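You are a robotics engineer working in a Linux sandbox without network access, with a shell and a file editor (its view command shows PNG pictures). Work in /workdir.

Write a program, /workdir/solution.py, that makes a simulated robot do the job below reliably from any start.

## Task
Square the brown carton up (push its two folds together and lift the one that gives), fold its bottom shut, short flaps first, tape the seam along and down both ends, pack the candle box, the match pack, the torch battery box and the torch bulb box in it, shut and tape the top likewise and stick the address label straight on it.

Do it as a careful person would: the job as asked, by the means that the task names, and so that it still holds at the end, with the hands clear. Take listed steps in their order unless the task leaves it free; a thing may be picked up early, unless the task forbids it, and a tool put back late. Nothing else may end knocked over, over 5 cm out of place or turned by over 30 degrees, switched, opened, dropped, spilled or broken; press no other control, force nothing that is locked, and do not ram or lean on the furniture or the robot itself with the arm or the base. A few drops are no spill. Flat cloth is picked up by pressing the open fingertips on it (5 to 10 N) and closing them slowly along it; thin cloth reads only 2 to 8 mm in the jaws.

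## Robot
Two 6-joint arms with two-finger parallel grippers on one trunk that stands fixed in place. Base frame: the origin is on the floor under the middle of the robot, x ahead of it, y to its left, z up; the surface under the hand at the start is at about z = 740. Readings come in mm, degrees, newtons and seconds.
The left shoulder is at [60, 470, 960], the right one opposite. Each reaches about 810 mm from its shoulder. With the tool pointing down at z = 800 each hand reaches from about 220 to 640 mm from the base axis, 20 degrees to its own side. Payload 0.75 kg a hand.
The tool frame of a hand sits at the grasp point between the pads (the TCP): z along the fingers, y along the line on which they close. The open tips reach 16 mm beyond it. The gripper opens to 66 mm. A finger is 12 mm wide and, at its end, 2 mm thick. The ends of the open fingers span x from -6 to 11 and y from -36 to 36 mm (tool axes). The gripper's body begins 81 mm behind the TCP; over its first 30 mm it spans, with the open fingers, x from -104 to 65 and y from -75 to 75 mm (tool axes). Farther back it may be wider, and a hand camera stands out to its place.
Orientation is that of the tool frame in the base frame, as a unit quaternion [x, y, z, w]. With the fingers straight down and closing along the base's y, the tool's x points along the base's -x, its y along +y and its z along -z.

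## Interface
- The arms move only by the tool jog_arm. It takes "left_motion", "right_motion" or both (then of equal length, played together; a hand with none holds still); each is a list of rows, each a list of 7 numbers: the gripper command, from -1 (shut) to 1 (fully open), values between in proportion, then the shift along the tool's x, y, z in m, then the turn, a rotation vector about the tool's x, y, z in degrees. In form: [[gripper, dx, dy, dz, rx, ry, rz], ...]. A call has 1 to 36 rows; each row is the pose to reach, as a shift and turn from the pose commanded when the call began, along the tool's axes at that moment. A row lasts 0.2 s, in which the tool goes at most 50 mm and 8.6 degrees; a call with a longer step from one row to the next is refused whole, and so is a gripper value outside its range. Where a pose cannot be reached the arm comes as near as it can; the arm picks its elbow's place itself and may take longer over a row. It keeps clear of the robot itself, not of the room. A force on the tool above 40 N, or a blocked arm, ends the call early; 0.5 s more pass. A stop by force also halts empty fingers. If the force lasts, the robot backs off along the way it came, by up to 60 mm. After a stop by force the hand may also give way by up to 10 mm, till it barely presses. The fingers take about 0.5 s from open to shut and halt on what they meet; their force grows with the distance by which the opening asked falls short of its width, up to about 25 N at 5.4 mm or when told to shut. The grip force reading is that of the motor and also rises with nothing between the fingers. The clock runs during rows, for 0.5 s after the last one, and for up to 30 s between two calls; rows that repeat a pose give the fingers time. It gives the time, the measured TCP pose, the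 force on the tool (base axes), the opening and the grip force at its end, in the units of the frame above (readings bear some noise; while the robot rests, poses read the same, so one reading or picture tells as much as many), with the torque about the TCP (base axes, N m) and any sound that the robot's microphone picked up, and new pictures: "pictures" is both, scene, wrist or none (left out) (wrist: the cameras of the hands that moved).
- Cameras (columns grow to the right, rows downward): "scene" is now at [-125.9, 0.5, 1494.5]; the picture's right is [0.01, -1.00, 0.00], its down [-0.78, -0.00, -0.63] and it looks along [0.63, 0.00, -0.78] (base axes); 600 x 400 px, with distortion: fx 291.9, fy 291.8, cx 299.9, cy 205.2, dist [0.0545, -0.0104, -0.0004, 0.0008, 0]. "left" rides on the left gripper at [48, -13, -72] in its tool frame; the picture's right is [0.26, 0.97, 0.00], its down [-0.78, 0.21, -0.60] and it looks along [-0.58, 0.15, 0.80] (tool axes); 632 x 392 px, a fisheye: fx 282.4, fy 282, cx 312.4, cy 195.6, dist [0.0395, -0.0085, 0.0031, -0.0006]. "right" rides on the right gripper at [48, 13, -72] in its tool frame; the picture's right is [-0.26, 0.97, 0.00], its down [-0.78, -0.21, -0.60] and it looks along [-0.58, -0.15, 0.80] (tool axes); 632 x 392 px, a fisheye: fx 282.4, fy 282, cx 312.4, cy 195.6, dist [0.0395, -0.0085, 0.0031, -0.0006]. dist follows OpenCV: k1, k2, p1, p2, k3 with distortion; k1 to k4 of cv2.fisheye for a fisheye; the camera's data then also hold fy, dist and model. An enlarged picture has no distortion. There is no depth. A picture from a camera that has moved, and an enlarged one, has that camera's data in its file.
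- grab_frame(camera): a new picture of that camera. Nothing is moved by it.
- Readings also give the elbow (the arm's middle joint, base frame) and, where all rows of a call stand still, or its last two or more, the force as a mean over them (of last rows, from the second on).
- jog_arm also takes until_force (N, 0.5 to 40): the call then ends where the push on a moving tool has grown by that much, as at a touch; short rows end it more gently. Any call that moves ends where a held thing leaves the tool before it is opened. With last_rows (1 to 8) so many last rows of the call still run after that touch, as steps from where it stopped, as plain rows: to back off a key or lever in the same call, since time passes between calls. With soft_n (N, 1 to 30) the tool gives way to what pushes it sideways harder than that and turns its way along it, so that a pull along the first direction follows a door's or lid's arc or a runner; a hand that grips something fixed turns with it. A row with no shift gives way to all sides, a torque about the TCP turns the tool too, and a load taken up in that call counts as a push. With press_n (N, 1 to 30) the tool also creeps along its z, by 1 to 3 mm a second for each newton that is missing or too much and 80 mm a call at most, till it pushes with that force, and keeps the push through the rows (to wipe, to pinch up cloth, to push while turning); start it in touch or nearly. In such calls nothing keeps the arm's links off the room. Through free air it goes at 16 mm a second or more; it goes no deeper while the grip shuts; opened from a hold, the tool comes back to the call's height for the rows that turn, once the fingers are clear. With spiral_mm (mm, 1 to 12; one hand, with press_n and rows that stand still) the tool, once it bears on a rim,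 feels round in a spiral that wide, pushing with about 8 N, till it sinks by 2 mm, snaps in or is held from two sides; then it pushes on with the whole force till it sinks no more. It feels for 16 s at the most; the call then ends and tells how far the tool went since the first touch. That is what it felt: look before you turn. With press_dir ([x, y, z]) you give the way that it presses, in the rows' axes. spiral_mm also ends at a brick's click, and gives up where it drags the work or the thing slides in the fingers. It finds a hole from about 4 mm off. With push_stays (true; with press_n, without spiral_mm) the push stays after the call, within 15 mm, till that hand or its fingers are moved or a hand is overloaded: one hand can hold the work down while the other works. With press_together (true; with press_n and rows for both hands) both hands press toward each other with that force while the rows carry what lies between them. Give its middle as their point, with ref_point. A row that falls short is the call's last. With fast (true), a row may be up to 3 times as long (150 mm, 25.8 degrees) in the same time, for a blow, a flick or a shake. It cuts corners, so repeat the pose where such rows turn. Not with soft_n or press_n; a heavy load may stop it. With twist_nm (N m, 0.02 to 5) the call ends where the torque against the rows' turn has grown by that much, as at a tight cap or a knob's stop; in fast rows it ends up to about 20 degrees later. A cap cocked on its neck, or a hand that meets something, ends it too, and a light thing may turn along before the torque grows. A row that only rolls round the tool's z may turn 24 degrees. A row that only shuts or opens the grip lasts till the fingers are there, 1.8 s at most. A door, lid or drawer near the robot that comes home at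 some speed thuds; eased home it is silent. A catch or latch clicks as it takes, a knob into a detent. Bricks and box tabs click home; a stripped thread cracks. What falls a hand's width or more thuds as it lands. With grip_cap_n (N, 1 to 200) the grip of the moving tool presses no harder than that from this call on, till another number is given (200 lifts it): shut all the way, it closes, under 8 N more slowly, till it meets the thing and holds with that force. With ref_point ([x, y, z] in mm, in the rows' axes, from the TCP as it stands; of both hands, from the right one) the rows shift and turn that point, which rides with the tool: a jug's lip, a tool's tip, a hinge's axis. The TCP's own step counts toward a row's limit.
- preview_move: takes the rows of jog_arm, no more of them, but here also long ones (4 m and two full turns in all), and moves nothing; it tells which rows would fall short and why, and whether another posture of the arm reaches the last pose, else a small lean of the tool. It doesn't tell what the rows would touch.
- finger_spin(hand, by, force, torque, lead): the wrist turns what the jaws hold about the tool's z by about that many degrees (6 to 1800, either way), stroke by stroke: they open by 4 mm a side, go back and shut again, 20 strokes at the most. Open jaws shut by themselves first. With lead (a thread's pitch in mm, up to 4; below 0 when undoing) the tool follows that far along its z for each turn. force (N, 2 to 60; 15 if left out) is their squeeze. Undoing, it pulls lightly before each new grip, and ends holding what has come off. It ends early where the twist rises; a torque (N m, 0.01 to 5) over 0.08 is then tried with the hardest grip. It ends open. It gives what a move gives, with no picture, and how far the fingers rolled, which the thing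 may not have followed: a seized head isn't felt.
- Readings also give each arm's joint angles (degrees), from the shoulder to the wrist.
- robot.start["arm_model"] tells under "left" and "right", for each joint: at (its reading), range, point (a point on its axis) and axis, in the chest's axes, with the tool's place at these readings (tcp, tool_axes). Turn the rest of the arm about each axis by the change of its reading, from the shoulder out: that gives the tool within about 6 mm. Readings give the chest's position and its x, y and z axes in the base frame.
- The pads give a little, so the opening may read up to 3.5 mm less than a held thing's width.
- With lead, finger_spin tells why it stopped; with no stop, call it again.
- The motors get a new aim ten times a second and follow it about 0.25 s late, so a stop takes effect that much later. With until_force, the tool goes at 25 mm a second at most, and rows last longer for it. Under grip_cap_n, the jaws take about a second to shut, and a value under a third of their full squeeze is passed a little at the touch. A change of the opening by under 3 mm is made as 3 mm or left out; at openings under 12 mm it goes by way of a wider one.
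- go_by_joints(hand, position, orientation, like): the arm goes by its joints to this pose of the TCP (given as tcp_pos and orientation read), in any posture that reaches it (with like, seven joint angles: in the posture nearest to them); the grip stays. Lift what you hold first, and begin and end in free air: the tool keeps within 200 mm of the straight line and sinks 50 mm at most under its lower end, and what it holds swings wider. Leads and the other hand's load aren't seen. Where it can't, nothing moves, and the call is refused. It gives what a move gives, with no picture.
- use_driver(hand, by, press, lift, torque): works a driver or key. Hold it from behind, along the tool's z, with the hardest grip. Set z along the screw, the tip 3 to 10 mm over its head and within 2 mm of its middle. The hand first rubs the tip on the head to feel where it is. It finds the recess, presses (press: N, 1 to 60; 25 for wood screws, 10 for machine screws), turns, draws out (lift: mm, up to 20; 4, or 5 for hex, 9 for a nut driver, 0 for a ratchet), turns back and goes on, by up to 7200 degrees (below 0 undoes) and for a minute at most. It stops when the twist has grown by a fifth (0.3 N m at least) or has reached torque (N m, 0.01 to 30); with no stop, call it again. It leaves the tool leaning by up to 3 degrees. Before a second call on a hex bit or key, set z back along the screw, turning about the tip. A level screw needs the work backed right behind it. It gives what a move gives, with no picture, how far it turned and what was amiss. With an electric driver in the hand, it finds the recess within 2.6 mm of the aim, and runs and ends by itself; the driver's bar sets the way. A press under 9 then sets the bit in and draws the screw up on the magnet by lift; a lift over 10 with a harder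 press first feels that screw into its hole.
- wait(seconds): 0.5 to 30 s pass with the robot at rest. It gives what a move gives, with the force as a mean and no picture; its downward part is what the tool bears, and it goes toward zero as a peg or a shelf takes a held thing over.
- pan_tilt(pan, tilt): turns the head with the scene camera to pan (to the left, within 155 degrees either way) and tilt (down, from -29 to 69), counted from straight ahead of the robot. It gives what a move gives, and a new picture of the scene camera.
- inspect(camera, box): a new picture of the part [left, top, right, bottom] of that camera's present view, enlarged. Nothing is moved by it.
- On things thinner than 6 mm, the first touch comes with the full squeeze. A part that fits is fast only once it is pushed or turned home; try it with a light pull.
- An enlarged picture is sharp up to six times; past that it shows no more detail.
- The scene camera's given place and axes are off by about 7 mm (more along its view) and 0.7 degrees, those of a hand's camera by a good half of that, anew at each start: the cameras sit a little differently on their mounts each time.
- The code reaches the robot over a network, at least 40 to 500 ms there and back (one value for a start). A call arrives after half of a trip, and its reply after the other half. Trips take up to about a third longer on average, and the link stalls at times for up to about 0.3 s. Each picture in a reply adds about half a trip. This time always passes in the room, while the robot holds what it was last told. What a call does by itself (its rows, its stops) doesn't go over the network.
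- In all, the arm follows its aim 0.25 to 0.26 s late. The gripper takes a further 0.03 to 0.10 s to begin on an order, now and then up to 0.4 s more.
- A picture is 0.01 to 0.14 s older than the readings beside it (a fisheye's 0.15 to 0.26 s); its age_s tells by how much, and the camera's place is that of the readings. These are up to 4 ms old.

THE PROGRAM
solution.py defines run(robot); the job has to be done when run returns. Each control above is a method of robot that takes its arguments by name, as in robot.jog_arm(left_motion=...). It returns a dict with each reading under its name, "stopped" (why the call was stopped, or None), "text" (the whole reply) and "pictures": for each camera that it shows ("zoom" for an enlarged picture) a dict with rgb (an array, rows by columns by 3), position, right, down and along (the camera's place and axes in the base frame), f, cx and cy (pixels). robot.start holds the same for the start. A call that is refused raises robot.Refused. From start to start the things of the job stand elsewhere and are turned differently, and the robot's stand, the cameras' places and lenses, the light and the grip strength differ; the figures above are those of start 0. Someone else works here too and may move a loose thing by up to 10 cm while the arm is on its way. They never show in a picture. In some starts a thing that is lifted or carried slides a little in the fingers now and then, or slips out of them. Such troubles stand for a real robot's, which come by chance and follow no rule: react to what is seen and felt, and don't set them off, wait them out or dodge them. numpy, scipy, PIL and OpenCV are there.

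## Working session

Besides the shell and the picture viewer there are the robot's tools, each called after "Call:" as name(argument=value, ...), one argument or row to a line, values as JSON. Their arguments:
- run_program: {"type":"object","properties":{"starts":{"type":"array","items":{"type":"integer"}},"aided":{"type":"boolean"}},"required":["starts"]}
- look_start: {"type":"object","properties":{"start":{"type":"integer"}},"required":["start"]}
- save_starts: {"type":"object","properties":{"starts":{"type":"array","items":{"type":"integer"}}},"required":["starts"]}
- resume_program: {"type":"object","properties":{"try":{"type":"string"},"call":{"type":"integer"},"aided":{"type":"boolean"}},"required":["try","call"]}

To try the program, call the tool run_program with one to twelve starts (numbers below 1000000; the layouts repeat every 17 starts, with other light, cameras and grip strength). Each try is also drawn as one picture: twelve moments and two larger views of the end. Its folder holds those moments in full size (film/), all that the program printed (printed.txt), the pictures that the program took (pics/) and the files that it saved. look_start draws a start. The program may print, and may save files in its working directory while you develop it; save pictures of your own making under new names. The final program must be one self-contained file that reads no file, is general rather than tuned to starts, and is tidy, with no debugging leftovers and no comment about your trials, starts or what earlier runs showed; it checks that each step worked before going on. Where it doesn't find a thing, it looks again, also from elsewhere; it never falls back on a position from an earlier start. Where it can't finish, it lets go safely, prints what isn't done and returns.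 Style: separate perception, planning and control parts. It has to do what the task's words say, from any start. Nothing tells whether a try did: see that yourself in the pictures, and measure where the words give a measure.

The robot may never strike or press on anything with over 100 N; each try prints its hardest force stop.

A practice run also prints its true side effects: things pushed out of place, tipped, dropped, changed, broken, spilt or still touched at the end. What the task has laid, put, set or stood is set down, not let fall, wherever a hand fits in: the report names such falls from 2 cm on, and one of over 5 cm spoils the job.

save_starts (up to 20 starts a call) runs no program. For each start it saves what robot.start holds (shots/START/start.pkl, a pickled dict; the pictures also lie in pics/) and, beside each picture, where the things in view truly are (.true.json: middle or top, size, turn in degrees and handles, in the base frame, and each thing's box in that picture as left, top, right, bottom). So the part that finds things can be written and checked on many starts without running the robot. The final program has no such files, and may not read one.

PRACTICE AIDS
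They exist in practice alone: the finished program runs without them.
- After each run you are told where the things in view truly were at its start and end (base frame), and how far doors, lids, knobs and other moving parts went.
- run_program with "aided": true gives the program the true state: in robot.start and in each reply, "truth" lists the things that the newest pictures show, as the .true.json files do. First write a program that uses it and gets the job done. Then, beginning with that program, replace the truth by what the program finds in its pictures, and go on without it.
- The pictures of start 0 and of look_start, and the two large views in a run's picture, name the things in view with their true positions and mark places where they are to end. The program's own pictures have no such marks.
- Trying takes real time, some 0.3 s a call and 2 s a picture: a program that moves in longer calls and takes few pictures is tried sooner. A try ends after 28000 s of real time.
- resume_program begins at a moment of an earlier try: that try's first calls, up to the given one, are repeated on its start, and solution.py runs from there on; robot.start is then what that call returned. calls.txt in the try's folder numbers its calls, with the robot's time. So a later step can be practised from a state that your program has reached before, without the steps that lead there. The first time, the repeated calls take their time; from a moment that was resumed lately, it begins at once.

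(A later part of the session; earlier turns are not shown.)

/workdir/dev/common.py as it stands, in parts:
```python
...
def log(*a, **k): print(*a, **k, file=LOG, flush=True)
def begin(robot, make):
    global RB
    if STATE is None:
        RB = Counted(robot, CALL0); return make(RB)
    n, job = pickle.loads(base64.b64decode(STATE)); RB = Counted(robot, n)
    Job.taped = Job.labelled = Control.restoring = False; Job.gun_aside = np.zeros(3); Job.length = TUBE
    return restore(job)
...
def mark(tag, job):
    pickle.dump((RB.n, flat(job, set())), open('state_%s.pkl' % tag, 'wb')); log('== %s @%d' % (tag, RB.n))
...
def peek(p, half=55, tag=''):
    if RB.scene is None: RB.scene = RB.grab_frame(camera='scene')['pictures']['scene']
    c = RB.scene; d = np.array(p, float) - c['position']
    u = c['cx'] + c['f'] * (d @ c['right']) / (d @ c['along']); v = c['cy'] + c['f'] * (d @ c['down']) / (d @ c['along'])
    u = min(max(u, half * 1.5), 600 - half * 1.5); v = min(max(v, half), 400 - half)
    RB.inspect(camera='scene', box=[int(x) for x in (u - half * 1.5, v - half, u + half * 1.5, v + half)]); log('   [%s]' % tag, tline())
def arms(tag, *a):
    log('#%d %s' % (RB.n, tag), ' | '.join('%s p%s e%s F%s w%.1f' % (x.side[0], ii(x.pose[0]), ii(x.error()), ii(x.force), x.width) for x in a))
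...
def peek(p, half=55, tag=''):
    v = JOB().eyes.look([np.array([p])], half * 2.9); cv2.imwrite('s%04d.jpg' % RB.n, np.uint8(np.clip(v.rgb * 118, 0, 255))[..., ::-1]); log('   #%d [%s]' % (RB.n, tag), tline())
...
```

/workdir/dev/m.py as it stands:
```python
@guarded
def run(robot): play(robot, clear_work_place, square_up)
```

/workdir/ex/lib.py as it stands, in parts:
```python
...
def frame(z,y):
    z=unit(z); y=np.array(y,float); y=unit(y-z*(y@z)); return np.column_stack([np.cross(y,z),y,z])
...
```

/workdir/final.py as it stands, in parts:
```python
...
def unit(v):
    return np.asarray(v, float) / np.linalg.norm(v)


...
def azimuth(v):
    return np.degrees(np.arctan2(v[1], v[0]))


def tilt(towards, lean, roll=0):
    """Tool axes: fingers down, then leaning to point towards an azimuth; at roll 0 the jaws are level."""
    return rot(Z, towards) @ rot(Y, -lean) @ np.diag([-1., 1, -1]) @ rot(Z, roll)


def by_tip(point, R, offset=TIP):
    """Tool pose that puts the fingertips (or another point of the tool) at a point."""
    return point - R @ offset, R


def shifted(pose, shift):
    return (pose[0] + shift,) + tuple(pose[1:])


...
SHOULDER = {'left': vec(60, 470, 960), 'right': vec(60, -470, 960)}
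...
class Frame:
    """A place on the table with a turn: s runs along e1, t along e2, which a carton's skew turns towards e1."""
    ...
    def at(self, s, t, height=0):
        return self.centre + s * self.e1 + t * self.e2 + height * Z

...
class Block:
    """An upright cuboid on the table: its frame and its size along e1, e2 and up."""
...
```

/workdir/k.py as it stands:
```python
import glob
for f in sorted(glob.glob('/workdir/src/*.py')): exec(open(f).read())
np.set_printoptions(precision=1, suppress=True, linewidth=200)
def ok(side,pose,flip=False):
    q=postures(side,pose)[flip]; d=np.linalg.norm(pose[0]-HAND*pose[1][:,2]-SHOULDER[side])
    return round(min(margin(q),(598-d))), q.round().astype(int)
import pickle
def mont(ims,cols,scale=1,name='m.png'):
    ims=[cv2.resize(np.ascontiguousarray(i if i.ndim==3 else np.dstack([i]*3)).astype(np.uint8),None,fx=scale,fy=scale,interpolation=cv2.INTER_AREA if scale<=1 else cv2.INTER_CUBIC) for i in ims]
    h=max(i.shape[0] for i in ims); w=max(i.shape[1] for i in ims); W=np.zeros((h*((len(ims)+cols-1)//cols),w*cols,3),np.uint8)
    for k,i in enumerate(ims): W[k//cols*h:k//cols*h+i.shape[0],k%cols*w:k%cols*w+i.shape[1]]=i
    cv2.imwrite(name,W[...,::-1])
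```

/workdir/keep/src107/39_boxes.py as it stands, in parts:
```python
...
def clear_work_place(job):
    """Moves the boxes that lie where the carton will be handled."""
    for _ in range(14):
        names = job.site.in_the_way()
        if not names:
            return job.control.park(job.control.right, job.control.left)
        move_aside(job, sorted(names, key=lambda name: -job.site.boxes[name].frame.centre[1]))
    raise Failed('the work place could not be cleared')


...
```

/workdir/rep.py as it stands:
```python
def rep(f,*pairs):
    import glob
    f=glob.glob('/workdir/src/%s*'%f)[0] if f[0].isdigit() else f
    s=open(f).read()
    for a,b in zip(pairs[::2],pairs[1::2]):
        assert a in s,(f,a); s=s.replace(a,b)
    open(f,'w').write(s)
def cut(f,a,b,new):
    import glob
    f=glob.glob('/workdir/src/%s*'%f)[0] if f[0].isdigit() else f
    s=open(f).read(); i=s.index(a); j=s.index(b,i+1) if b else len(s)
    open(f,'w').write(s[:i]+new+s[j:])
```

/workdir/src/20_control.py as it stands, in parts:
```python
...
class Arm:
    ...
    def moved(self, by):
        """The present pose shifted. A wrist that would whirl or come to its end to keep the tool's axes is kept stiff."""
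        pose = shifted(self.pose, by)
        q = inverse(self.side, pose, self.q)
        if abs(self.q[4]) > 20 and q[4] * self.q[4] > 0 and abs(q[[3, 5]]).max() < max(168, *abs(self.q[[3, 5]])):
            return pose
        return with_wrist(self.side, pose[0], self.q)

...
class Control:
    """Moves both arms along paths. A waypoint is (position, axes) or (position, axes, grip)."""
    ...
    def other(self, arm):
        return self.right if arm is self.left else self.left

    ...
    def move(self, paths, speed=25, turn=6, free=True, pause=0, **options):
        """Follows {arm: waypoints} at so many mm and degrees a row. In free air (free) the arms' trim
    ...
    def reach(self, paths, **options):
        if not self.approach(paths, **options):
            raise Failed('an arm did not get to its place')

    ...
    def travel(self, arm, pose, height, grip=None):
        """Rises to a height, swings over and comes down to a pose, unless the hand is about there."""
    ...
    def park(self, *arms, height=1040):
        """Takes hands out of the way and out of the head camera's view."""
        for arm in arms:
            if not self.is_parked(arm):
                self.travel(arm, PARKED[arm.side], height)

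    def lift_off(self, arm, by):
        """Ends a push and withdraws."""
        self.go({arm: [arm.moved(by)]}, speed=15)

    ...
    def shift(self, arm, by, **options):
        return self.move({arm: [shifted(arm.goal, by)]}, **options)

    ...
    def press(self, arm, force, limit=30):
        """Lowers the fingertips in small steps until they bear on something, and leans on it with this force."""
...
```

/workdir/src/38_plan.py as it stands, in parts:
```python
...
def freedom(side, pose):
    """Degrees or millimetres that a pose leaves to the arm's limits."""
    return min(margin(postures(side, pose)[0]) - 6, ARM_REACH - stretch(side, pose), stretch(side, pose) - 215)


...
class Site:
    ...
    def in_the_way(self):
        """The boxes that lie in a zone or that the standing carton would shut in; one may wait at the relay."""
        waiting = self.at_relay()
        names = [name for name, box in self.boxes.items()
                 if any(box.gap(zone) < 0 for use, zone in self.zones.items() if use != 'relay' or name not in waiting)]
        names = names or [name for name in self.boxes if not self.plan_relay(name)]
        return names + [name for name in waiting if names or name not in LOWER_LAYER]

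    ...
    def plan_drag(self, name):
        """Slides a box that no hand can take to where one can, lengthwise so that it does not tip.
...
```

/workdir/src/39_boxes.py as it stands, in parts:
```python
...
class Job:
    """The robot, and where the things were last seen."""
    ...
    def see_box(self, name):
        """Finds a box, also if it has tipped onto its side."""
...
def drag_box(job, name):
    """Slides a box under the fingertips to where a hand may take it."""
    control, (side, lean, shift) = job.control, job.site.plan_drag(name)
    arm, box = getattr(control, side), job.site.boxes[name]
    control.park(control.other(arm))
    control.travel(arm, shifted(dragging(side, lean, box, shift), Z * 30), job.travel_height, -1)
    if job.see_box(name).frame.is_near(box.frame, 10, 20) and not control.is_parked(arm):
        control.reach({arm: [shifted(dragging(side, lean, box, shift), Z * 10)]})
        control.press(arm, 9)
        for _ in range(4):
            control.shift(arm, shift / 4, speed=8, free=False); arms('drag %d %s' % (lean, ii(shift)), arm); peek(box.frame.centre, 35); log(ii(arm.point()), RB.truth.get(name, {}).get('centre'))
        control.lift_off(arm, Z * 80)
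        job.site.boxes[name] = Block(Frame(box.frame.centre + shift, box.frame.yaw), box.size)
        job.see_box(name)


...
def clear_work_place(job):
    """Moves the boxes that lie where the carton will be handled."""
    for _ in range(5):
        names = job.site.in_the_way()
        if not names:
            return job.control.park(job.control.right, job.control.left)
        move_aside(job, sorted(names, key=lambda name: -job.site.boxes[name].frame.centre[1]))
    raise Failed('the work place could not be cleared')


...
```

```bash
cd /workdir && cat > /tmp/e.py <<'EOF'
from rep import *
rep('39', "    for _ in range(5):\n        names = job.site.in_the_way()", "    for _ in range(14):\n        names = job.site.in_the_way()")
cut('39', "        for _ in range(4):\n            control.shift(arm, shift / 4", "        control.lift_off(arm, Z * 80)\n        job.site.boxes[name] = Block(Frame(box.frame.centre + shift", "        control.shift(arm, shift, speed=8, free=False); arms('drag', arm)\n")
EOF
cat rep.py; PYTHONPATH=. python3 /tmp/e.py; sed -n '/^def drag_box/,/^def move_aside/p' src/39_boxes.py; cat src/20_control.py
```

```text
def rep(f,*pairs):
    import glob
    f=glob.glob('/workdir/src/%s*'%f)[0] if f[0].isdigit() else f
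    s=open(f).read()
    for a,b in zip(pairs[::2],pairs[1::2]):
        assert a in s,(f,a); s=s.replace(a,b)
    open(f,'w').write(s)
def cut(f,a,b,new):
    import glob
    f=glob.glob('/workdir/src/%s*'%f)[0] if f[0].isdigit() else f
    s=open(f).read(); i=s.index(a); j=s.index(b,i+1) if b else len(s)
    open(f,'w').write(s[:i]+new+s[j:])
def drag_box(job, name):
    """Slides a box under the fingertips to where a hand may take it."""
    control, (side, lean, shift) = job.control, job.site.plan_drag(name)
    arm, box = getattr(control, side), job.site.boxes[name]
    control.park(control.other(arm))
    control.travel(arm, shifted(dragging(side, lean, box, shift), Z * 30), job.travel_height, -1)
    if job.see_box(name).frame.is_near(box.frame, 10, 20) and not control.is_parked(arm):
        control.reach({arm: [shifted(dragging(side, lean, box, shift), Z * 10)]})
        control.press(arm, 9)
        control.shift(arm, shift, speed=8, free=False); arms('drag', arm)
        control.lift_off(arm, Z * 80)
        job.site.boxes[name] = Block(Frame(box.frame.centre + shift, box.frame.yaw), box.size)
        job.see_box(name)


def move_aside(job, names):

# ------------------------------------------------------------------- control

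ROWS_PER_CALL, ROW_MM, ROW_DEGREES = 36, 48, 8.3
BOX_GRIP, FULL_GRIP = 14, 200   # N
JOINT_FRICTION = 5              # N that the force reading shows while a hand sinks through free air
OUT_OF_REACH = 'out of reach'
PARKED = {'left': (vec(340, 400, 1040), tilt(-20, 25)), 'right': (vec(340, -520, 1040), tilt(10, 25))}


def blend(a, b, share):
    """The pose a share of the way from a to b."""
    turn = Rotation.from_rotvec(rotvec(a[1].T @ b[1]) * share, degrees=True).as_matrix()
    return a[0] + (b[0] - a[0]) * share, a[1] @ turn


def steps_between(a, b, mm, degrees):
    return max(1, int(np.ceil(max(np.linalg.norm(b[0] - a[0]) / mm,
                                  np.linalg.norm(rotvec(a[1].T @ b[1])) / degrees) - 1e-6)))


class Arm:
    """One arm: where it is read to be (reading) and truly is (pose), where it is meant to be (goal)
    and what it was last told (order)."""

    def __init__(self, side, reply):
        self.side = side
        self.offsets = np.zeros(6)      # true joint angles less their readings
        self.read(reply)
        self.sliding, self.trim = np.zeros(6), np.zeros(6)
        self.goal = self.pose
        self.order = forward(side, self.q + trailing(self.q, self.sliding))
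        self.grip = 1. if self.width > 60 else -1.
        self.push = None        # (force, point of the tool) to keep up while moving in contact
        self.lead = np.zeros(3)     # how far the goal is put ahead to make up for a load

    def read(self, reply):
        get = lambda name: np.array(reply[f'{self.side}_{name}'], float)
        self.reading = get('tcp_pos'), Rotation.from_quat(get('orientation')).as_matrix()
        self.q = inverse(self.side, self.reading, np.delete(get('joint angles'), 2)) + self.offsets
        self.pose = forward(self.side, self.q)
        self.force, self.width = get('force'), float(get('width'))

    def correct(self, offsets):
        self.offsets, self.q = offsets, self.q - self.offsets + offsets
        self.goal = self.pose = forward(self.side, self.q)

    def point(self, offset=TIP):
        """Where the fingertips, or another point of the tool, are."""
        return self.pose[0] + self.pose[1] @ offset

    def error(self):
        return self.pose[0] - self.goal[0]

    def orders(self, poses):
        """Commands that make the joints, which trail them, pass through these poses."""
        q, result = inverse(self.side, self.goal, self.q), []
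        for pose in poses:
            before, q = q, inverse(self.side, pose, q)
            self.sliding = np.clip(self.sliding + (q - before) / .15, -1, 1)
            led = q - self.offsets + trailing(q, self.sliding) + self.trim
            if self.push:
                led += giving(self.side, q, *self.push)
            result.append(forward(self.side, np.clip(led, LOWEST - 2, HIGHEST)))
        return result

    def learn(self):
        """After a move through free air: takes what is left of the error into the trim."""
        miss = inverse(self.side, self.goal, self.q) - self.q
        if abs(self.q[4]) < 15:
            miss[[3, 5]] = 0
        self.trim = np.clip(self.trim + .6 * miss, -1.5, 1.5)

    def rest(self):
        """The robot has made the measured pose its command."""
        self.goal, self.order = self.pose, self.reading
        self.sliding = np.zeros(6)

    def swing(self, pose, start=None, count=12):
        """Poses along a straight line to a pose, with the wrist joints turning evenly."""
        q0 = self.q if start is None else start
        q1, p0 = posture(self.side, pose), forward(self.side, q0)[0]
        shares = np.linspace(0, 1, count + 1)[1:]
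        if min(q0[4], q1[4]) < 20:      # the wrist must pass exactly through its straight posture
            return [with_wrist(self.side, p0 + (pose[0] - p0) * k, q0 + (q1 - q0) * k) for k in shares]
        return [(p0 + (pose[0] - p0) * k, forward(self.side, q0 + (q1 - q0) * k)[1]) for k in shares]

    def by_joints(self, *postures):
        """Poses on the way through these joint angles."""
        return [forward(self.side, a + (b - a) * k) for a, b in zip((self.q, *postures), postures)
                for k in np.linspace(0, 1, int(abs(b - a).max() / 5) + 2)[1:]]

    def moved(self, by):
        """The present pose shifted. A wrist that would whirl or come to its end to keep the tool's axes is kept stiff."""
        pose = shifted(self.pose, by)
        q = inverse(self.side, pose, self.q)
        if abs(self.q[4]) > 20 and q[4] * self.q[4] > 0 and abs(q[[3, 5]]).max() < max(168, *abs(self.q[[3, 5]])):
            return pose
        return with_wrist(self.side, pose[0], self.q)

    def way_over(self, pose, height):
        """Poses that rise to a height and swing to above a pose."""
        up = raised(self.side, self.moved(Z * max(0, height - self.pose[0][2])), height)
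        return [up, *self.swing(raised(self.side, pose, height), inverse(self.side, up, self.q))]


class Control:
    """Moves both arms along paths. A waypoint is (position, axes) or (position, axes, grip)."""

    def __init__(self, robot):
        self.robot, self.restoring = robot, False
        self.left, self.right = Arm('left', robot.start), Arm('right', robot.start)

    def other(self, arm):
        return self.right if arm is self.left else self.left

    def call(self, name, **arguments):
        reply = getattr(self.robot, name)(**arguments)
        self.left.read(reply)
        self.right.read(reply)
        return reply

    def send(self, rows, **options):
        """Sends commanded poses, {arm: [(position, axes, grip)]}; returns why they were cut short, or None."""
        count = len(next(iter(rows.values())))
        for first in range(0, count, ROWS_PER_CALL):
            motions = {}
            for arm, poses in rows.items():
                p0, R0 = arm.order
                motions[arm.side + '_motion'] = [
                    [float(x) for x in (grip, *(R0.T @ (p - p0) / 1000), *rotvec(R0.T @ R))]
                    for p, R, grip in poses[first:first + ROWS_PER_CALL]]
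            reply = self.call('jog_arm', **motions, pictures='none', **options)
            for arm, poses in rows.items():
                *arm.order, arm.grip = poses[first:first + ROWS_PER_CALL][-1]
            cut = reply['stopped'] or (OUT_OF_REACH if 'short by' in reply['text'] else None)
            if cut or 'press_n' in options:
                for arm in rows:
                    arm.rest()
            if reply['stopped'] and len(rows) == 1:
                self.restore(self.other(*rows))
            if cut:
                return cut
        return None

    def restore(self, arm):
        """A stop also makes the idle arm's measured pose its command; it is given back its own, and so its push."""
        order, arm.order = (*arm.order, arm.grip), arm.reading
        if not self.restoring:
            self.restoring = True
            try:
                self.send(self.sample({arm: [order]}, {arm: arm.order}, ROW_MM, ROW_DEGREES))
            finally:
                self.restoring = False

    @staticmethod
    def sample(paths, starts, mm, degrees):
        """Divides paths of equally many waypoints into steps that the arms take together."""
        result, now = {arm: [] for arm in paths}, {arm: (*starts[arm], arm.grip) for arm in paths}
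        for waypoints in zip(*paths.values()):
            count = max(steps_between(now[arm], to, mm, degrees) for arm, to in zip(paths, waypoints))
            for arm, to in zip(paths, waypoints):
                grip = to[2] if len(to) > 2 else now[arm][2]
                result[arm] += [(*blend(now[arm], to, (k + 1) / count), grip) for k in range(count)]
                now[arm] = (to[0], to[1], grip)
        return result

    def move(self, paths, speed=25, turn=6, free=True, pause=0, **options):
        """Follows {arm: waypoints} at so many mm and degrees a row. In free air (free) the arms' trim
        is learnt; otherwise it is kept, and a goal inside a thing presses on it like a spring."""
        if free:
            for arm in paths:
                arm.goal, arm.push, arm.lead = arm.pose, None, np.zeros(3)
        wanted = self.sample(paths, {arm: arm.goal for arm in paths}, speed, turn)
        orders = {arm: [(*order, step[2]) for order, step in zip(arm.orders(steps), steps)]
                  for arm, steps in wanted.items()}
        rows = self.sample(orders, {arm: arm.order for arm in paths}, ROW_MM, ROW_DEGREES)
        for arm, steps in wanted.items():
            arm.goal = steps[-1][:2]
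        cut = self.send({arm: poses + poses[-1:] * pause for arm, poses in rows.items()}, **options)
        if cut and 'left the tool' in cut and not any(f'{arm.side} hand' in cut for arm in paths):
            arm, steps = next(iter(wanted.items()))     # only a flap has stirred in the idle hand
            done = np.argmin([np.linalg.norm(step[0] - arm.pose[0]) for step in steps])
            return self.move({arm: steps[done:] for arm, steps in wanted.items()}, speed, turn, free, pause, **options)
        if free and not cut:
            for arm in paths:
                arm.learn()
        return cut

    def approach(self, paths, within=2.5, **options):
        """Moves through free air and corrects until the arms are at the last waypoints; returns whether they came near."""
        for round_ in range(4):
            cut = self.move(paths, **options)
            paths = {arm: path[-1:] for arm, path in paths.items()}
            miss = max(np.linalg.norm(arm.pose[0] - path[0][0]) for arm, path in paths.items())
            if cut or miss < within or (round_ == 0 and miss > 35):
                break
        return miss < within + 12

    def reach(self, paths, **options):
        if not self.approach(paths, **options):
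            raise Failed('an arm did not get to its place')

    def go(self, paths, **options):
        """A move that must not be cut short."""
        cut = self.move(paths, **options)
        if cut:
            raise Failed(f'a move was cut short: {cut}')

    def travel(self, arm, pose, height, grip=None):
        """Rises to a height, swings over and comes down to a pose, unless the hand is about there."""
        grip = arm.grip if grip is None else grip
        if steps_between(arm.pose, pose, 25, 15) == 1:
            self.go({arm: [(*pose[:2], grip)]})
            return
        up, *over = arm.way_over(pose, height)
        cut = self.move({arm: [up, *[(*step, grip) for step in over], pose[:2]]}, speed=35, turn=8)
        if cut == OUT_OF_REACH:     # as when the wrist has lagged near its straight posture
            cut = self.move({arm: [(*step[:2], grip) for step in (*arm.swing(over[-1]), pose)]})
        if cut:
            raise Failed(f'a move was cut short: {cut}')
        if abs(arm.trim[:3]).max() > .7:
            self.settle(arm)

    @staticmethod
    def is_parked(arm):
        return np.linalg.norm(arm.pose[0] - PARKED[arm.side][0]) < 30

    def park(self, *arms, height=1040):
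        """Takes hands out of the way and out of the head camera's view."""
        for arm in arms:
            if not self.is_parked(arm):
                self.travel(arm, PARKED[arm.side], height)

    def lift_off(self, arm, by):
        """Ends a push and withdraws."""
        self.go({arm: [arm.moved(by)]}, speed=15)

    def track(self, poses, staying=None, **options):
        """Moves {arm: pose} against a load, leading each arm by what it has lagged so far; another may renew its push."""
        paths = {staying: [staying.goal]} if staying else {}
        for arm, pose in poses.items():
            arm.lead = np.clip(.4 * arm.lead - .6 * arm.error(), -14, 14)
            paths[arm] = [shifted(pose, arm.lead)]
        self.go(paths, free=False, **options)

    def shift(self, arm, by, **options):
        return self.move({arm: [shifted(arm.goal, by)]}, **options)

    def grip(self, arm, value, rows=3, **options):
        for _ in range(3):
            if not self.send({arm: [(*arm.order, value)] * rows}, **options):
                break

    def press(self, arm, force, limit=30):
        """Lowers the fingertips in small steps until they bear on something, and leans on it with this force."""
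        unloaded, lag = max(arm.force[2], JOINT_FRICTION), 0
        for _ in range(limit // 2 + 4):
            before = arm.point()[2]
            self.go({arm: [shifted(arm.goal, Z * -2)]}, free=False)
            lag = max(0, lag + 1.75 - max(0, before - arm.point()[2]))
            if lag > 6 or arm.force[2] > unloaded + 6:
                log('      press', _, '%.1f' % lag, ii(arm.point()), ii(arm.error()), ii(arm.force))
                arm.goal = arm.pose
                return self.lean(arm, force)
        raise Failed(f'the {arm.side} fingers met nothing to press on')

    def lean(self, arm, force):
        arm.push = -force * Z, TIP
        self.go({arm: [arm.goal]}, free=False); arms('lean %d' % force, arm)

    def settle(self, arm):
        """In free air: renews the robot's command, which a press of its own or a row that falls short leaves unknown."""
        order = forward(arm.side, inverse(arm.side, arm.goal, arm.q) - arm.offsets + trailing(arm.q, arm.sliding)); log('  settle', arm.side, ii(arm.trim * 10))
        with suppress(self.robot.Refused):
            self.by_joints(arm, order, arm.q)

    def unwind(self, arm, pose):
        """In free air: takes an arm that has run into a joint's end to a pose in its usual posture."""
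        self.by_joints(arm, pose, posture(arm.side, pose))

    def by_joints(self, arm, pose, like):
        self.call('go_by_joints', hand=arm.side, position=pose[0].tolist(),
                  orientation=Rotation.from_matrix(pose[1]).as_quat().tolist(), like=np.insert(like, 2, 0).tolist())
        arm.order, arm.goal, arm.trim = pose, arm.pose, np.zeros(6)

    def pinch(self, arm):
        """Shuts the jaws; returns whether they hold card."""
        self.grip(arm, -1, 5, grip_cap_n=FULL_GRIP); arms('pinch', arm)
        return 1 < arm.width < 9

    def creep(self, arm, direction, limit, offset=TIP, step=3, stall=4.5):
        """Steps along a direction until a point of the tool lags its goal; returns whether it did."""
        lag, before = 0, arm.point(offset) @ direction
        for _ in range(int((limit + stall) / step) + 1):
            if self.shift(arm, direction * step, free=False):
                return True
            now = arm.point(offset) @ direction
            lag, before = max(0, lag + .87 * step - (now - before)), now
            if lag > stall:
                return True
        return False
```

```bash
cd /workdir && ls runs | tail -30; ls runs/108_start45 | head; grep -n -i "drag\|press" runs/108_start45/log.txt | head -30; cat s.sh b.sh g.sh; ls dev
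```

```text
107_start35
107_start36
107_start37
107_start38
107_start39
107_start40
107_start41
107_start42
107_start43
107_start48
107_start49
108_start44
108_start45
108_start46
108_start47
108_start50
108_start52
108_start53
108_start58
108_start59
109_start59
110_start59
111_start30
111_start45
111_start46
111_start47
112_start45
112_start46
113_start45
113_start46
calls.txt
film
film.png
log.txt
pics
printed.txt
s0041.jpg
s0044.jpg
s0048.jpg
s0051.jpg
21:      press 9 6.2 (638,15,773) (2,-3,8) (-10,8,8)
25:      press 8 6.1 (639,15,773) (3,-2,7) (-10,8,7)
29:      press 9 6.5 (639,13,773) (3,-4,9) (3,0,4)
34:      press 9 7.7 (639,14,773) (2,-3,9) (-5,3,7)
38:      press 10 6.2 (639,13,773) (2,-4,11) (-9,8,6)
43:      press 9 7.5 (639,13,773) (2,-4,8) (-10,7,8)
48:      press 8 6.1 (638,15,773) (2,-2,7) (-8,8,6)
52:      press 10 6.4 (641,13,773) (4,-4,11) (-5,5,6)
57:      press 9 7.3 (640,15,773) (4,-2,9) (-8,6,6)
61:      press 8 6.0 (638,15,773) (2,-3,7) (-7,7,6)
65:      press 9 6.8 (641,14,773) (5,-4,8) (-12,9,8)
70:      press 9 6.9 (640,14,773) (3,-3,9) (-1,1,4)
74:      press 9 6.9 (640,14,773) (4,-4,8) (-3,3,6)
78:      press 10 7.3 (640,13,773) (4,-4,11) (0,0,4)
83:      press 9 7.4 (640,14,773) (3,-3,8) (-10,10,8)
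87:      press 8 6.4 (641,11,773) (3,-4,7) (-5,5,6)
91:      press 9 7.6 (642,16,772) (4,-1,8) (-10,9,8)
95:      press 8 6.2 (641,14,773) (4,-3,6) (-11,10,7)
99:      press 8 7.2 (642,11,773) (3,-4,6) (-12,10,6)
103:      press 10 7.4 (644,12,773) (5,-3,11) (-11,9,7)
107:      press 9 6.6 (640,11,773) (3,-6,8) (-6,5,6)
112:      press 9 6.7 (642,15,773) (4,-1,9) (0,1,5)
116:      press 5 7.1 (638,15,776) (1,-2,4) (-6,5,4)
121:      press 9 7.1 (642,17,773) (5,0,9) (-9,7,6)
125:      press 9 6.3 (640,12,773) (2,-5,8) (-8,6,7)
130:      press 10 6.5 (644,14,773) (6,0,10) (-1,1,6)
134:      press 8 6.6 (642,15,773) (5,-2,6) (-10,9,7)
138:      press 9 6.9 (641,13,772) (3,-3,8) (-7,5,6)
142:      press 9 6.7 (641,15,773) (3,-1,9) (-11,9,6)
146:      press 8 6.4 (641,13,773) (3,-3,7) (-8,5,6)
#!/bin/bash
# s.sh "step,step" [RUN TAG]
cd /workdir; printf '@guarded\ndef run(robot): play(robot, %s)\n' "$1" > dev/m.py; ./b.sh m $2 $3
#!/bin/bash
# b.sh NAME [CALL0 | RUN TAG]
cd /workdir; cat src/*.py dev/common.py > solution.py
if [ -n "$3" ]; then python3 - "$2" "$3" >> solution.py <<'P'
import sys,glob,base64,pickle
f=glob.glob('runs/%s*/state_%s.pkl'%(sys.argv[1],sys.argv[2]))[0]; d=open(f,'rb').read()
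print('STATE=%r'%base64.b64encode(d)); print(f.split('/')[1],pickle.loads(d)[0],file=sys.stderr)
P
else echo "STATE=None; CALL0=${2:-0}" >> solution.py; fi
cat dev/$1.py >> solution.py; python3 -m py_compile solution.py
#!/bin/bash
# g.sh RUN_START FROM TO [W]: part of a log between two marks
cd /workdir; awk "/== $2 /{f=1} f{print} /== $3 /{if(f)exit}" runs/$1/log.txt | sed -E 's/(gun \([^)]*\) y[-0-9]* t0|[bflr]bf=9[01]|[br]w=[0-9]+|[a-z]+=0\b);? ?//g; s/np.float64//g; s/[]['"'"']//g; s/carton /c/g; s/  +/ /g' | cut -c1-${4:-170}
a1.py
a2.py
a3.py
c1.py
common.py
d1.py
e1.py
f1.py
m.py
```

```bash
cd /workdir && sed -n 1,40p runs/108_start45/log.txt | cut -c1-260; cat dev/common.py | head -120; sed -n 30,75p runs/108_start45/calls.txt | cut -c1-200
```

```text
calibration 30 0.55 1.8 [-0.1  0.3  0.3 -0.9  8.   8.9] [-1.   0.1  0.5  2.7  1.5  1.1] [-0.7 -0.1  0.4  2.   1.6 -0.8]
   #41 see tape gun (452,-579,12) q0.66 0.05 | (462,-585,769) 13.0 t0
   #44 see address label (430,161,-94) q0.96 0.00 | (440,162,815) -94.0 t0
gun (452,-579,740) 12.375486186474717
   #48 see candle box (416,0,-1) q1.00 0.01 | (426,0,758) -2.0 t0
   #51 see torch bulb box (567,-55,-66) q0.99 0.05 | (577,-56,757) 115.0 t0
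   #54 see match pack (303,135,-75) q0.98 0.01 | (312,136,755) 105.0 t0
   #57 see torch battery box (331,225,-104) q1.00 0.02 | (340,227,755) 75.0 t0
== surveyed @57
work [ 355. -190.  740.] [ 185.9 -974.4] [950.4 379.2]
   #59 see match pack (304,135,-75) q0.98 0.01 | (312,136,755) 105.0 t0
#63 took match pack l p(302,137,760) e(-1,1,-2) F(1,-3,4) w50.8
#70 set l p(277,319,763) e(-3,0,-1) F(-2,1,4) w50.8
   #74 see candle box (416,0,-1) q1.00 0.01 | (426,0,758) -2.0 t0
#81 took candle box l p(415,2,766) e(-1,1,-2) F(-9,11,2) w49.6
#86 set l p(421,322,768) e(2,2,-1) F(1,0,2) w49.6
  settle right (-1,1,-8,4,-1,-3)
   #92 see torch bulb box (630,12,-65) q0.99 0.07 | (641,12,757) 116.0 t0
  settle left (-2,1,-13,5,6,-6)
   #96 see torch bulb box (630,12,-65) q0.98 0.05 | (641,12,757) 116.0 t0
      press 9 6.2 (638,15,773) (2,-3,8) (-10,8,8)
#108 lean 9 l p(630,21,785) e(0,0,0) F(-2,2,10) w0.0
   #111 see torch bulb box (630,12,-65) q1.00 0.05 | (641,12,757) 116.0 t0
   #113 see torch bulb box (630,12,-65) q1.00 0.07 | (641,12,757) 116.0 t0
      press 8 6.1 (639,15,773) (3,-2,7) (-10,8,7)
#125 lean 9 l p(632,21,785) e(1,-1,-1) F(-10,8,11) w0.0
   #128 see torch bulb box (630,12,-66) q1.00 0.05 | (641,12,757) 116.0 t0
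   #130 see torch bulb box (630,12,-65) q1.00 0.05 | (641,12,757) 116.0 t0
      press 9 6.5 (639,13,773) (3,-4,9) (3,0,4)
#142 lean 9 l p(630,18,784) e(-1,-1,-1) F(-6,5,10) w0.0
   #145 see torch bulb box (631,12,-66) q1.00 0.04 | (641,11,757) 116.0 t0
  settle left (2,-5,10,-3,-9,1)
   #148 see torch bulb box (630,12,-65) q0.98 0.06 | (641,11,757) 116.0 t0
      press 9 7.7 (639,14,773) (2,-3,9) (-5,3,7)
#160 lean 9 l p(630,20,785) e(0,0,-1) F(11,-9,8) w0.0
   #163 see torch bulb box (631,12,-66) q1.00 0.06 | (641,11,757) 116.0 t0
   #165 see torch bulb box (630,12,-65) q1.00 0.06 | (641,11,757) 116.0 t0
      press 10 6.2 (639,13,773) (2,-4,11) (-9,8,6)
#181 lean 9 l p(630,20,785) e(-1,0,0) F(-7,5,9) w0.0
   #184 see torch bulb box (630,12,-65) q1.00 0.04 | (641,11,757) 116.0 t0

# ---- development aids
import pickle, base64
np.set_printoptions(precision=1, suppress=True, linewidth=200)
def ii(v): return '(' + ','.join('%d' % round(x) for x in v) + ')'
class Counted:
    def __init__(s, robot, n): s.r = robot; s.n = n; s.start = robot.start; s.Refused = robot.Refused; s.truth = {}; s.scene = None; s.note(robot.start); s.truth0 = s.truth
    def note(s, r):
        s.reply = r
        if r.get('truth'): s.truth = {t['name'].replace('brown carton ', ''): t for t in r['truth']}
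    def __getattr__(s, name):
        def f(**k):
            r = getattr(s.r, name)(**k); s.note(r)
            s.n += 1
            if r.get('stopped') or 'short by' in r['text']: log('  !#%d' % s.n, str(r.get('stopped'))[:110], [l[:140] for l in r['text'].split('\n') if 'short by' in l])
            if r.get('sound'): log('  SOUND #%d' % s.n, r['sound'])
            if 'pan_tilt' == name: s.scene = r['pictures']['scene']
            return r
        return f
LOG = open('log.txt', 'w')
def log(*a, **k): print(*a, **k, file=LOG, flush=True)
def begin(robot, make):
    global RB
    if STATE is None:
        RB = Counted(robot, CALL0); return make(RB)
    n, job = pickle.loads(base64.b64decode(STATE)); RB = Counted(robot, n)
    Job.taped = Job.labelled = Control.restoring = False; Job.gun_aside = np.zeros(3); Job.length = TUBE
    return restore(job)
def restore(d):
    if isinstance(d, tuple) and len(d) == 3 and d[0] == 'OBJ':
        if d[2] is None: return MADE[d[1][1]]
        o = object.__new__(globals()[d[1][0]]); MADE[d[1][1]] = o; o.__dict__.update({k: restore(v) for k, v in d[2].items()}); return o
    if isinstance(d, str) and d == 'ROBOT': return RB
    if isinstance(d, dict): return {k: restore(v) for k, v in d.items()}
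    if isinstance(d, list): return [restore(v) for v in d]
    return d
MADE = {}
def flat(o, seen):
    if isinstance(o, Counted): return 'ROBOT'
    if isinstance(o, np.ndarray) and o.size > 5000: return None
    if isinstance(o, tuple) and o and isinstance(o[0], View): o = list(o)
    if type(o).__name__ in globals() and hasattr(o, '__dict__') and not callable(o):
        key = (type(o).__name__, id(o))
        if key in seen: return ('OBJ', key, None)
        seen.add(key); return ('OBJ', key, {k: flat(v, seen) for k, v in o.__dict__.items()})
    if isinstance(o, dict): return {k: flat(v, seen) for k, v in o.items()}
    if isinstance(o, list): return [flat(v, seen) for v in o]
    return o
def mark(tag, job):
    pickle.dump((RB.n, flat(job, set())), open('state_%s.pkl' % tag, 'wb')); log('== %s @%d' % (tag, RB.n))
def tline():
    o = []
    for n, t in sorted(RB.truth.items()):
        if 'moves' in t:
            if t['now'] != 0: o.append('%s=%d' % (''.join(x[0] for x in n.split()), t['now']))
        elif n == 'brown carton' or 'gun' in n: o.append('%s %s y%d t%s' % (n.split()[-1], ii(t['centre']), t.get('yaw'), t.get('tilt')))
    return '; '.join(o)
def peek(p, half=55, tag=''):
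    if RB.scene is None: RB.scene = RB.grab_frame(camera='scene')['pictures']['scene']
    c = RB.scene; d = np.array(p, float) - c['position']
    u = c['cx'] + c['f'] * (d @ c['right']) / (d @ c['along']); v = c['cy'] + c['f'] * (d @ c['down']) / (d @ c['along'])
    u = min(max(u, half * 1.5), 600 - half * 1.5); v = min(max(v, half), 400 - half)
    RB.inspect(camera='scene', box=[int(x) for x in (u - half * 1.5, v - half, u + half * 1.5, v + half)]); log('   [%s]' % tag, tline())
def arms(tag, *a):
    log('#%d %s' % (RB.n, tag), ' | '.join('%s p%s e%s F%s w%.1f' % (x.side[0], ii(x.pose[0]), ii(x.error()), ii(x.force), x.width) for x in a))
def guarded(f):
    def run(robot):
        try: f(robot)
        except Exception:
            if 'THE_JOB' in globals() and THE_JOB.carton: peek(THE_JOB.carton.at(0, 0, 90), 75, 'end')
            import traceback, sys; e = sys.exc_info(); log('FAIL', repr(e[1])[:200], '<', ' < '.join('%s:%d' % (f.name, f.lineno) for f in traceback.extract_tb(e[2])[::-1][:5]))
    return run
def side_look(c, target, at, az):
    d = unit(target - at); lean = 90 + np.degrees(np.arcsin(d[2])) - 17
    R = tilt(azimuth(d) + az, lean); return at - R @ vec(48, -13, -72), R
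def wpeek(side, p, half=50):
    a = getattr(CTL, side); R = a.pose[1]; sg = 1 if side == 'left' else -1
    o = a.pose[0] + R @ vec(48, -13 * sg, -72); r = R @ vec(.26 * sg, .97, 0); dn = R @ vec(-.78, .21 * sg, -.6); al = R @ vec(-.58, .15 * sg, .8)
    d = unit(p - o); th = np.arccos(d @ al); k = 282 * th / np.sin(th); u = 312 + k * (d @ r); v = 196 + k * (d @ dn)
    u = min(max(u, half * 1.5), 632 - half * 1.5); v = min(max(v, half), 392 - half)
    RB.inspect(camera=side, box=[int(x) for x in (u - half * 1.5, v - half, u + half * 1.5, v + half)])
def tcarton():
    t = RB.truth['brown carton']; return t
def tframe():
    RB.grab_frame(camera='scene'); t = RB.truth['brown carton']; i = RB.truth.get('inside')
    return Frame(vec(*t['centre']) + 82 * heading(t['yaw'] + 90), t['yaw'])
def tnow():
    RB.grab_frame(camera='scene'); t = RB.truth['brown carton']; i = RB.truth.get('inside', {}); return '%s y%d t%d in %s' % (ii(t['centre']), t['yaw'], t['tilt'], ii(i.get('top', [0])))
SEEN = [0]
def seen(view, model, values, outline, stray):
    im = np.uint8(np.clip(view.rgb * 118, 0, 255)); w, n = view.outline(model.shape(values))
    if len(n):
        for p in w @ view.project(np.vstack(model.shape(values))): cv2.circle(im, tuple(np.int32(p * 16)), 16, (255, 0, 255), -1, shift=4)
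    cv2.imwrite('s%04d.jpg' % RB.n, im[..., ::-1])
    t = RB.truth.get({'tape gun': 'red tape gun', 'carton': 'brown carton'}.get(model.name, model.name))
    log('   #%d see %s %s q%.2f %.2f' % (RB.n, model.name, ii(values), outline, stray), '|', tline() if model.name == 'carton' else t and '%s %s t%s' % (ii(t['centre']), t['yaw'], t['tilt']))
def peek(p, half=55, tag=''):
    v = JOB().eyes.look([np.array([p])], half * 2.9); cv2.imwrite('s%04d.jpg' % RB.n, np.uint8(np.clip(v.rgb * 118, 0, 255))[..., ::-1]); log('   #%d [%s]' % (RB.n, tag), tline())
def JOB(): return THE_JOB
def play(robot, *steps):
    global THE_JOB
    THE_JOB = job = begin(robot, lambda r: Job(Control(r)))
    if STATE is None: mark('surveyed', job); log('work', job.site.work.centre, job.site.table.min(0), job.site.table.max(0))
    for step in steps:
        attempt(job, step, 1 if step.__name__ in ('tape_seam', 'turn_over', 'lay_label') else 3); mark(step.__name__ + ('2' if not job.site.boxes and step.__name__ in ('fold_short_flaps', 'close_long_flaps', 'tape_seam') else ''), job)

def tnow():
    RB.grab_frame(camera='scene'); return ' '.join(x for x in tline().split('; ') if not x.startswith(('gun', 'bw', 'rw')) and x.split('=')[-1] not in ('0', '1', '-1'))

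def resync(job):
    for a in (job.control.left, job.control.right): job.control.settle(a); a.trim *= 0

def leaflet(job):
    peek(job.label.at(0, 0, 60), 30); peek(vec(660,-230,830),60); peek(vec(660,-330,790),30)

def tlabel(job):
    t = RB.truth.get('address label'); log('   label', t and (ii(job.carton.local(vec(*t['centre']))), round(wrap(t['yaw'] - job.carton.yaw + 90, 180), 1), t['tilt'], t.get('foot_top_z')), RB.truth.get('label feeder', {}).get('centre'))

def oops():
    import traceback, sys; e = sys.exc_info(); log('OOPS #%d' % RB.n, str(e[1]).replace('the force on the tool passed its limit', 'force')[:110], '<', ' < '.join('%s:%d' % (f.name, f.lineno) for f in traceback.extract_tb(e[2])[::-1][:4]))
30 66.0 s jog_arm
31 66.2 s inspect
32 69.6 s jog_arm
33 69.8 s inspect
34 73.2 s jog_arm
35 73.4 s inspect
36 76.8 s jog_arm
37 77.0 s inspect
38 83.0 s jog_arm
39 84.0 s inspect
40 84.5 s inspect
41 85.2 s inspect
42 86.0 s inspect
43 86.4 s inspect
44 86.9 s inspect
45 87.4 s inspect
46 87.7 s inspect
47 88.1 s inspect
48 88.6 s inspect
49 89.1 s inspect
50 89.5 s inspect
51 89.9 s inspect
52 90.4 s inspect
53 90.8 s inspect
54 91.3 s inspect
55 91.8 s inspect
56 92.2 s inspect
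57 92.7 s inspect
58 96.8 s jog_arm
59 97.0 s inspect
60 98.1 s jog_arm
61 99.3 s jog_arm
62 101.0 s jog_arm
63 104.1 s jog_arm
64 112.0 s jog_arm
65 113.3 s jog_arm
66 114.2 s jog_arm
67 115.3 s jog_arm
68 116.2 s jog_arm
69 117.7 s jog_arm
70 119.2 s jog_arm
71 120.7 s jog_arm
72 122.4 s jog_arm
73 126.6 s jog_arm
74 126.8 s inspect
75 127.9 s jog_arm
```

```bash
cd /workdir && cat src/00_base.py | sed -n 1,140p; grep -n "BOXES =" -A3 src/*.py
```

```text
"""Squares a flat carton up, tapes its bottom, packs four boxes, tapes its top and labels it.

Lengths are in mm and angles in degrees, in the robot's base frame.
Parts: geometry, arm model, control, perception, planning, the steps of the job.
"""
from contextlib import contextmanager, suppress
from itertools import product

import cv2
import numpy as np
from scipy.optimize import least_squares
from scipy.spatial.transform import Rotation


class Failed(Exception):
    """A step did not work."""


# ------------------------------------------------------------------ geometry

def vec(*values):
    return np.array(values, float)


X, Y, Z = np.eye(3)
TIP = vec(2.5, 0, 16)       # between the fingertips, in the tool's axes
HAND_CAMERA, HAND_CAMERA_AXIS = vec(48, 13, -72), vec(-.58, -.15, .8)       # of the right hand


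def unit(v):
    return np.asarray(v, float) / np.linalg.norm(v)


def rot(axis, angle):
    return cv2.Rodrigues(unit(axis) * np.radians(angle))[0]


def rotvec(R):
    return Rotation.from_matrix(R).as_rotvec(degrees=True)


def sin(angle):
    return np.sin(np.radians(angle))


def cos(angle):
    return np.cos(np.radians(angle))


def wrap(angle, period=360):
    return (angle + period / 2) % period - period / 2


def heading(azimuth):
    return vec(cos(azimuth), sin(azimuth), 0)


def azimuth(v):
    return np.degrees(np.arctan2(v[1], v[0]))


def tilt(towards, lean, roll=0):
    """Tool axes: fingers down, then leaning to point towards an azimuth; at roll 0 the jaws are level."""
    return rot(Z, towards) @ rot(Y, -lean) @ np.diag([-1., 1, -1]) @ rot(Z, roll)


def by_tip(point, R, offset=TIP):
    """Tool pose that puts the fingertips (or another point of the tool) at a point."""
    return point - R @ offset, R


def shifted(pose, shift):
    return (pose[0] + shift,) + tuple(pose[1:])


def turned(pose, pivot, R):
    return pivot + R @ (pose[0] - pivot), R @ pose[1]

src/30_things.py:48:BOXES = {'candle box': (50, 115, 36), 'torch bulb box': (40, 70, 34),
src/30_things.py-49-         'match pack': (52, 74, 30), 'torch battery box': (54, 60, 31)}
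src/30_things.py-50-
src/30_things.py-51-
```

```bash
cd /workdir && cat src/10_arm.py; cat t8.py t8.sh
```

```text
# ----------------------------------------------------------------- arm model

SHOULDER = {'left': vec(60, 470, 960), 'right': vec(60, -470, 960)}
MIRROR = {'left': vec(-1, 1, 1, -1, 1, -1), 'right': np.ones(6)}
UPPER_ARM, FOREARM, HAND, CRANK = 305.85, 300., 199.7, 11.22
ARM_REACH = 592.        # from the shoulder to the wrist
LOWEST = vec(-175, -104, 20, -175, -105, -175)
HIGHEST = vec(175, 70, 178, 175, 126, 175)
STIFFNESS = vec(65, 400, 340, 16, 56, 16)      # N m for a radian between command and joint


def forward(side, q):
    """Tool pose at these joint angles."""
    q = q * MIRROR[side]
    waist = rot(Z, q[0])
    forearm = waist @ rot(Y, q[1] + q[2])
    R = forearm @ rot(Z, q[3]) @ rot(Y, q[4]) @ rot(Z, q[5])
    elbow = SHOULDER[side] + waist @ rot(Y, q[1] + CRANK) @ Z * UPPER_ARM
    return elbow + forearm[:, 2] * FOREARM + R[:, 2] * HAND, R


def postures(side, pose):
    """Joint angles of the two wrist postures that give a pose; a pose too far off is taken at full stretch."""
    d = pose[0] - HAND * pose[1][:, 2] - SHOULDER[side]
    c = (d @ d - UPPER_ARM ** 2 - FOREARM ** 2) / (2 * UPPER_ARM * FOREARM)
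    bend = np.degrees(np.arccos(np.clip(c, -1, 1)))
    lift = np.degrees(np.arctan2(np.hypot(d[0], d[1]), d[2])
                      - np.arctan2(FOREARM * sin(bend), UPPER_ARM + FOREARM * cos(bend)))
    W = (rot(Z, azimuth(d)) @ rot(Y, lift + bend)).T @ pose[1]
    q = vec(azimuth(d), lift - CRANK, bend + CRANK, azimuth(W[:, 2]),
            np.degrees(np.arccos(np.clip(W[2, 2], -1, 1))), azimuth([-W[2, 0], W[2, 1]]))
    flipped = q * (1, 1, 1, 1, -1, 1) + (0, 0, 0, 180, 0, 180)
    return [wrap(x) * MIRROR[side] for x in (q, flipped)]


def posture(side, pose):
    """The posture that leaves the forearm's roll room on both sides."""
    usual, flipped = postures(side, pose)
    return flipped if abs(usual[3]) > 110 and margin(flipped) > 30 else usual


def inverse(side, pose, near):
    """Joint angles for a pose that follow on from the given ones."""
    return min((near + wrap(q - near) for q in postures(side, pose)),
               key=lambda q: (abs(q[[3, 5]]).max() > 182, abs(q - near).sum()))


def with_wrist(side, point, q):
    """The pose at a point with the wrist joints of these angles; the others are a first guess."""
    def pose(angles):
        return forward(side, np.r_[angles, q[3:]])
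    return pose(least_squares(lambda angles: pose(angles)[0] - point, q[:3]).x)


def stretch(side, pose):
    return np.linalg.norm(pose[0] - HAND * pose[1][:, 2] - SHOULDER[side])


def raised(side, pose, height):
    """A pose lifted to a height, leaning as much as the arm needs to reach it there."""
    p, R = pose[0] + Z * max(0, height - pose[0][2]), pose[1]
    for _ in range(15):
        if stretch(side, (p, R)) > ARM_REACH or postures(side, (p, R))[0][4] > HIGHEST[4] - 8:
            R = rot(np.cross(R[:, 2], p - SHOULDER[side]), 2) @ R
    return p, R


def drawn_in(side, pose):
    """A pose shifted towards the shoulder as far as the arm needs to reach it."""
    return shifted(pose, heading(azimuth(SHOULDER[side] - pose[0])) * 1.2 * max(0, stretch(side, pose) - ARM_REACH))


def margin(q):
    """How far the joints are from their ends."""
    return min((q - LOWEST).min(), (HIGHEST - q).min())


def trailing(q, sliding):
    """How far the joints trail their command, from friction (sliding: -1 to 1 a joint) and gravity."""
    elbow = UPPER_ARM * sin(q[1] + CRANK)
    load = (2.26 * elbow + 1.35 * FOREARM * sin(q[1] + q[2])
            + 90 * (sin(q[1] + q[2]) * cos(q[4]) + cos(q[1] + q[2]) * sin(q[4]) * cos(q[3]))) / 1000
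    friction = vec(.17, .25 + .7 * abs(load), .45, .18, .2, .17)
    return sliding * friction + vec(0, -1.23 * load, -.5, 0, 0, 0)


def giving(side, q, force, offset):
    """How far the command must lead the joints for a point of the tool to push with a force."""
    def point(angles):
        p, R = forward(side, angles)
        return p + R @ offset
    levers = np.array([point(q + nudge) - point(q) for nudge in np.eye(6) * .01]) / np.radians(.01)
    return np.degrees(levers @ force / 1000 / STIFFNESS)

exec(open('k.py').read())
import time,sys,pickle
rng=np.random.default_rng(int(sys.argv[1]) if len(sys.argv)>1 else 0)
S=pickle.load(open('sites.pkl','rb'))
def nm(k): return k.split()[-2][:4]
def aside(site,names,o):
    k=next((k for k in names if site.plan_clearing(k)),None)
    if k is None:
        k=next((k for k in names if k not in site.at_relay() and site.plan_drag(k)),None)
        if k is None: o.append('STUCK %s'%[(nm(k),site.boxes[k].frame.centre[:2].round(),round(site.boxes[k].frame.yaw)) for k in names]); return False
        sd,ln,sh=site.plan_drag(k); site.boxes[k].frame.centre+=sh; o.append('DRAG %s %s%s'%(nm(k),sd[0]+str(ln),sh[:2].round())); return True
    g,pl=site.plan_clearing(k); site.boxes[k]=Block(pl,BOXES[k]); o.append('%s:%s%d/%d/%d>%d,%d'%(nm(k),g.side[0],g.lean,g.turn,g.cant,*pl.centre[:2])); return True
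import os
def someone(site,k,o):
    for _ in range(50):
        b=site.boxes[k]; nb=Block(Frame(b.frame.centre+heading(rng.uniform(0,360))*rng.uniform(50,100),b.frame.yaw),b.size)
        if site.on_table(nb.corners(),5) and all(nb.gap(x)>8 for x in site.blocks(k)): site.boxes[k]=nb; o.append('MOVED %s%s'%(nm(k),nb.frame.centre[:2].round())); return
M=os.environ.get('M','')
for n in ([int(a) for a in sys.argv[2:]] or range(17)):
    table,T=S[n]; L=T['address label']; F=Frame(L['centre'],L['yaw']); t0=time.time()
    site=Site(np.float32(table),Block(Frame(F.at(0,14),F.yaw),(122,146,76)))
    for k in BOXES:
        if k in T: site.boxes[k]=Block(Frame(T[k]['centre']+rng.normal(0,2,3),T[k]['yaw']),BOXES[k])
    o=['e%d n%d'%(site.edge,len(site.boxes))]
    if M=='1': someone(site,rng.choice(list(BOXES)),o)
    for _ in range(12):
        names=sorted(site.in_the_way(),key=lambda k:-site.boxes[k].frame.centre[1])
        if not names or not aside(site,names,o): break
    else: o.append('ENDLESS')
    mk=rng.choice(list(BOXES)); mi=rng.integers(2); o.append('|'); site.carton=Frame(site.work.centre+rng.normal(0,5,3),site.work.yaw+rng.normal(0,2))
    for k in sorted(PACKING,key=lambda k:(k not in LOWER_LAYER,k not in site.at_relay())):
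        if k not in site.boxes: continue
        for _ in range(7):
            if M=='2' and k==mk and _==mi: someone(site,k,o)
            if site.plan_packing(k): break
            p=site.plan_relay(k)
            if p: site.boxes[k]=Block(Frame(p[1].centre+rng.normal(0,2,3),p[1].yaw),BOXES[k]); o.append(nm(k))
            elif not aside(site,[k],o): break
        else: o.append('NORIGHT')
        del site.boxes[k]
    print(n,' '.join(o),'%.0fs'%(time.time()-t0),flush=True)
cd /workdir; (for s in 1 2 3; do python3 t8.py $s $@; done > /tmp/a.txt & for s in 4 5 6; do python3 t8.py $s $@; done > /tmp/b.txt; wait); cat /tmp/a.txt /tmp/b.txt | grep -E "STUCK|NORIGHT|ENDLESS" | sort -n | cut -c1-220
```

```bash
cd /workdir && cat > dev/g1.py <<'EOF'
@guarded
def run(robot):
    global THE_JOB
    def make(r):
        c = Control(r); c.move({c.right: [c.right.moved(Z * 120)]}); return Job(c)
    THE_JOB = job = begin(robot, make); mark('surveyed', job)
    name = 'torch bulb box'; control = job.control
    side, lean, shift = job.site.plan_drag(name); log(side, lean, shift)
    for side, lean, roll, force in (('left', 35, 0, 9), ('left', 35, 0, 15), ('left', 35, 180, 9), ('left', 35, 90, 9), ('right', 45, 0, 9), ('right', 45, 90, 9)):
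        arm, box = getattr(control, side), job.site.boxes[name]
        d = unit(shift) * 30 * (1 if box.frame.centre[0] > 620 else -1)
        control.park(control.other(arm))
        top = box.frame.at(0, 0, box.size[2]) - 8 * unit(d)
        pose = by_tip(top, tilt(azimuth(top - SHOULDER[side]), lean, roll))
        log('VARIANT', side, lean, roll, force, freedom(side, pose))
        if freedom(side, pose) < -8: continue
        control.travel(arm, shifted(pose, Z * 30), job.travel_height, -1)
        control.reach({arm: [shifted(pose, Z * 10)]})
        control.press(arm, force); peek(box.frame.centre, 25)
        control.shift(arm, d, speed=8, free=False); arms('drag', arm); peek(box.frame.centre, 25)
        control.lift_off(arm, Z * 80)
        job.see_box(name)
EOF
./b.sh g1 92
```

```text
(no output)
```

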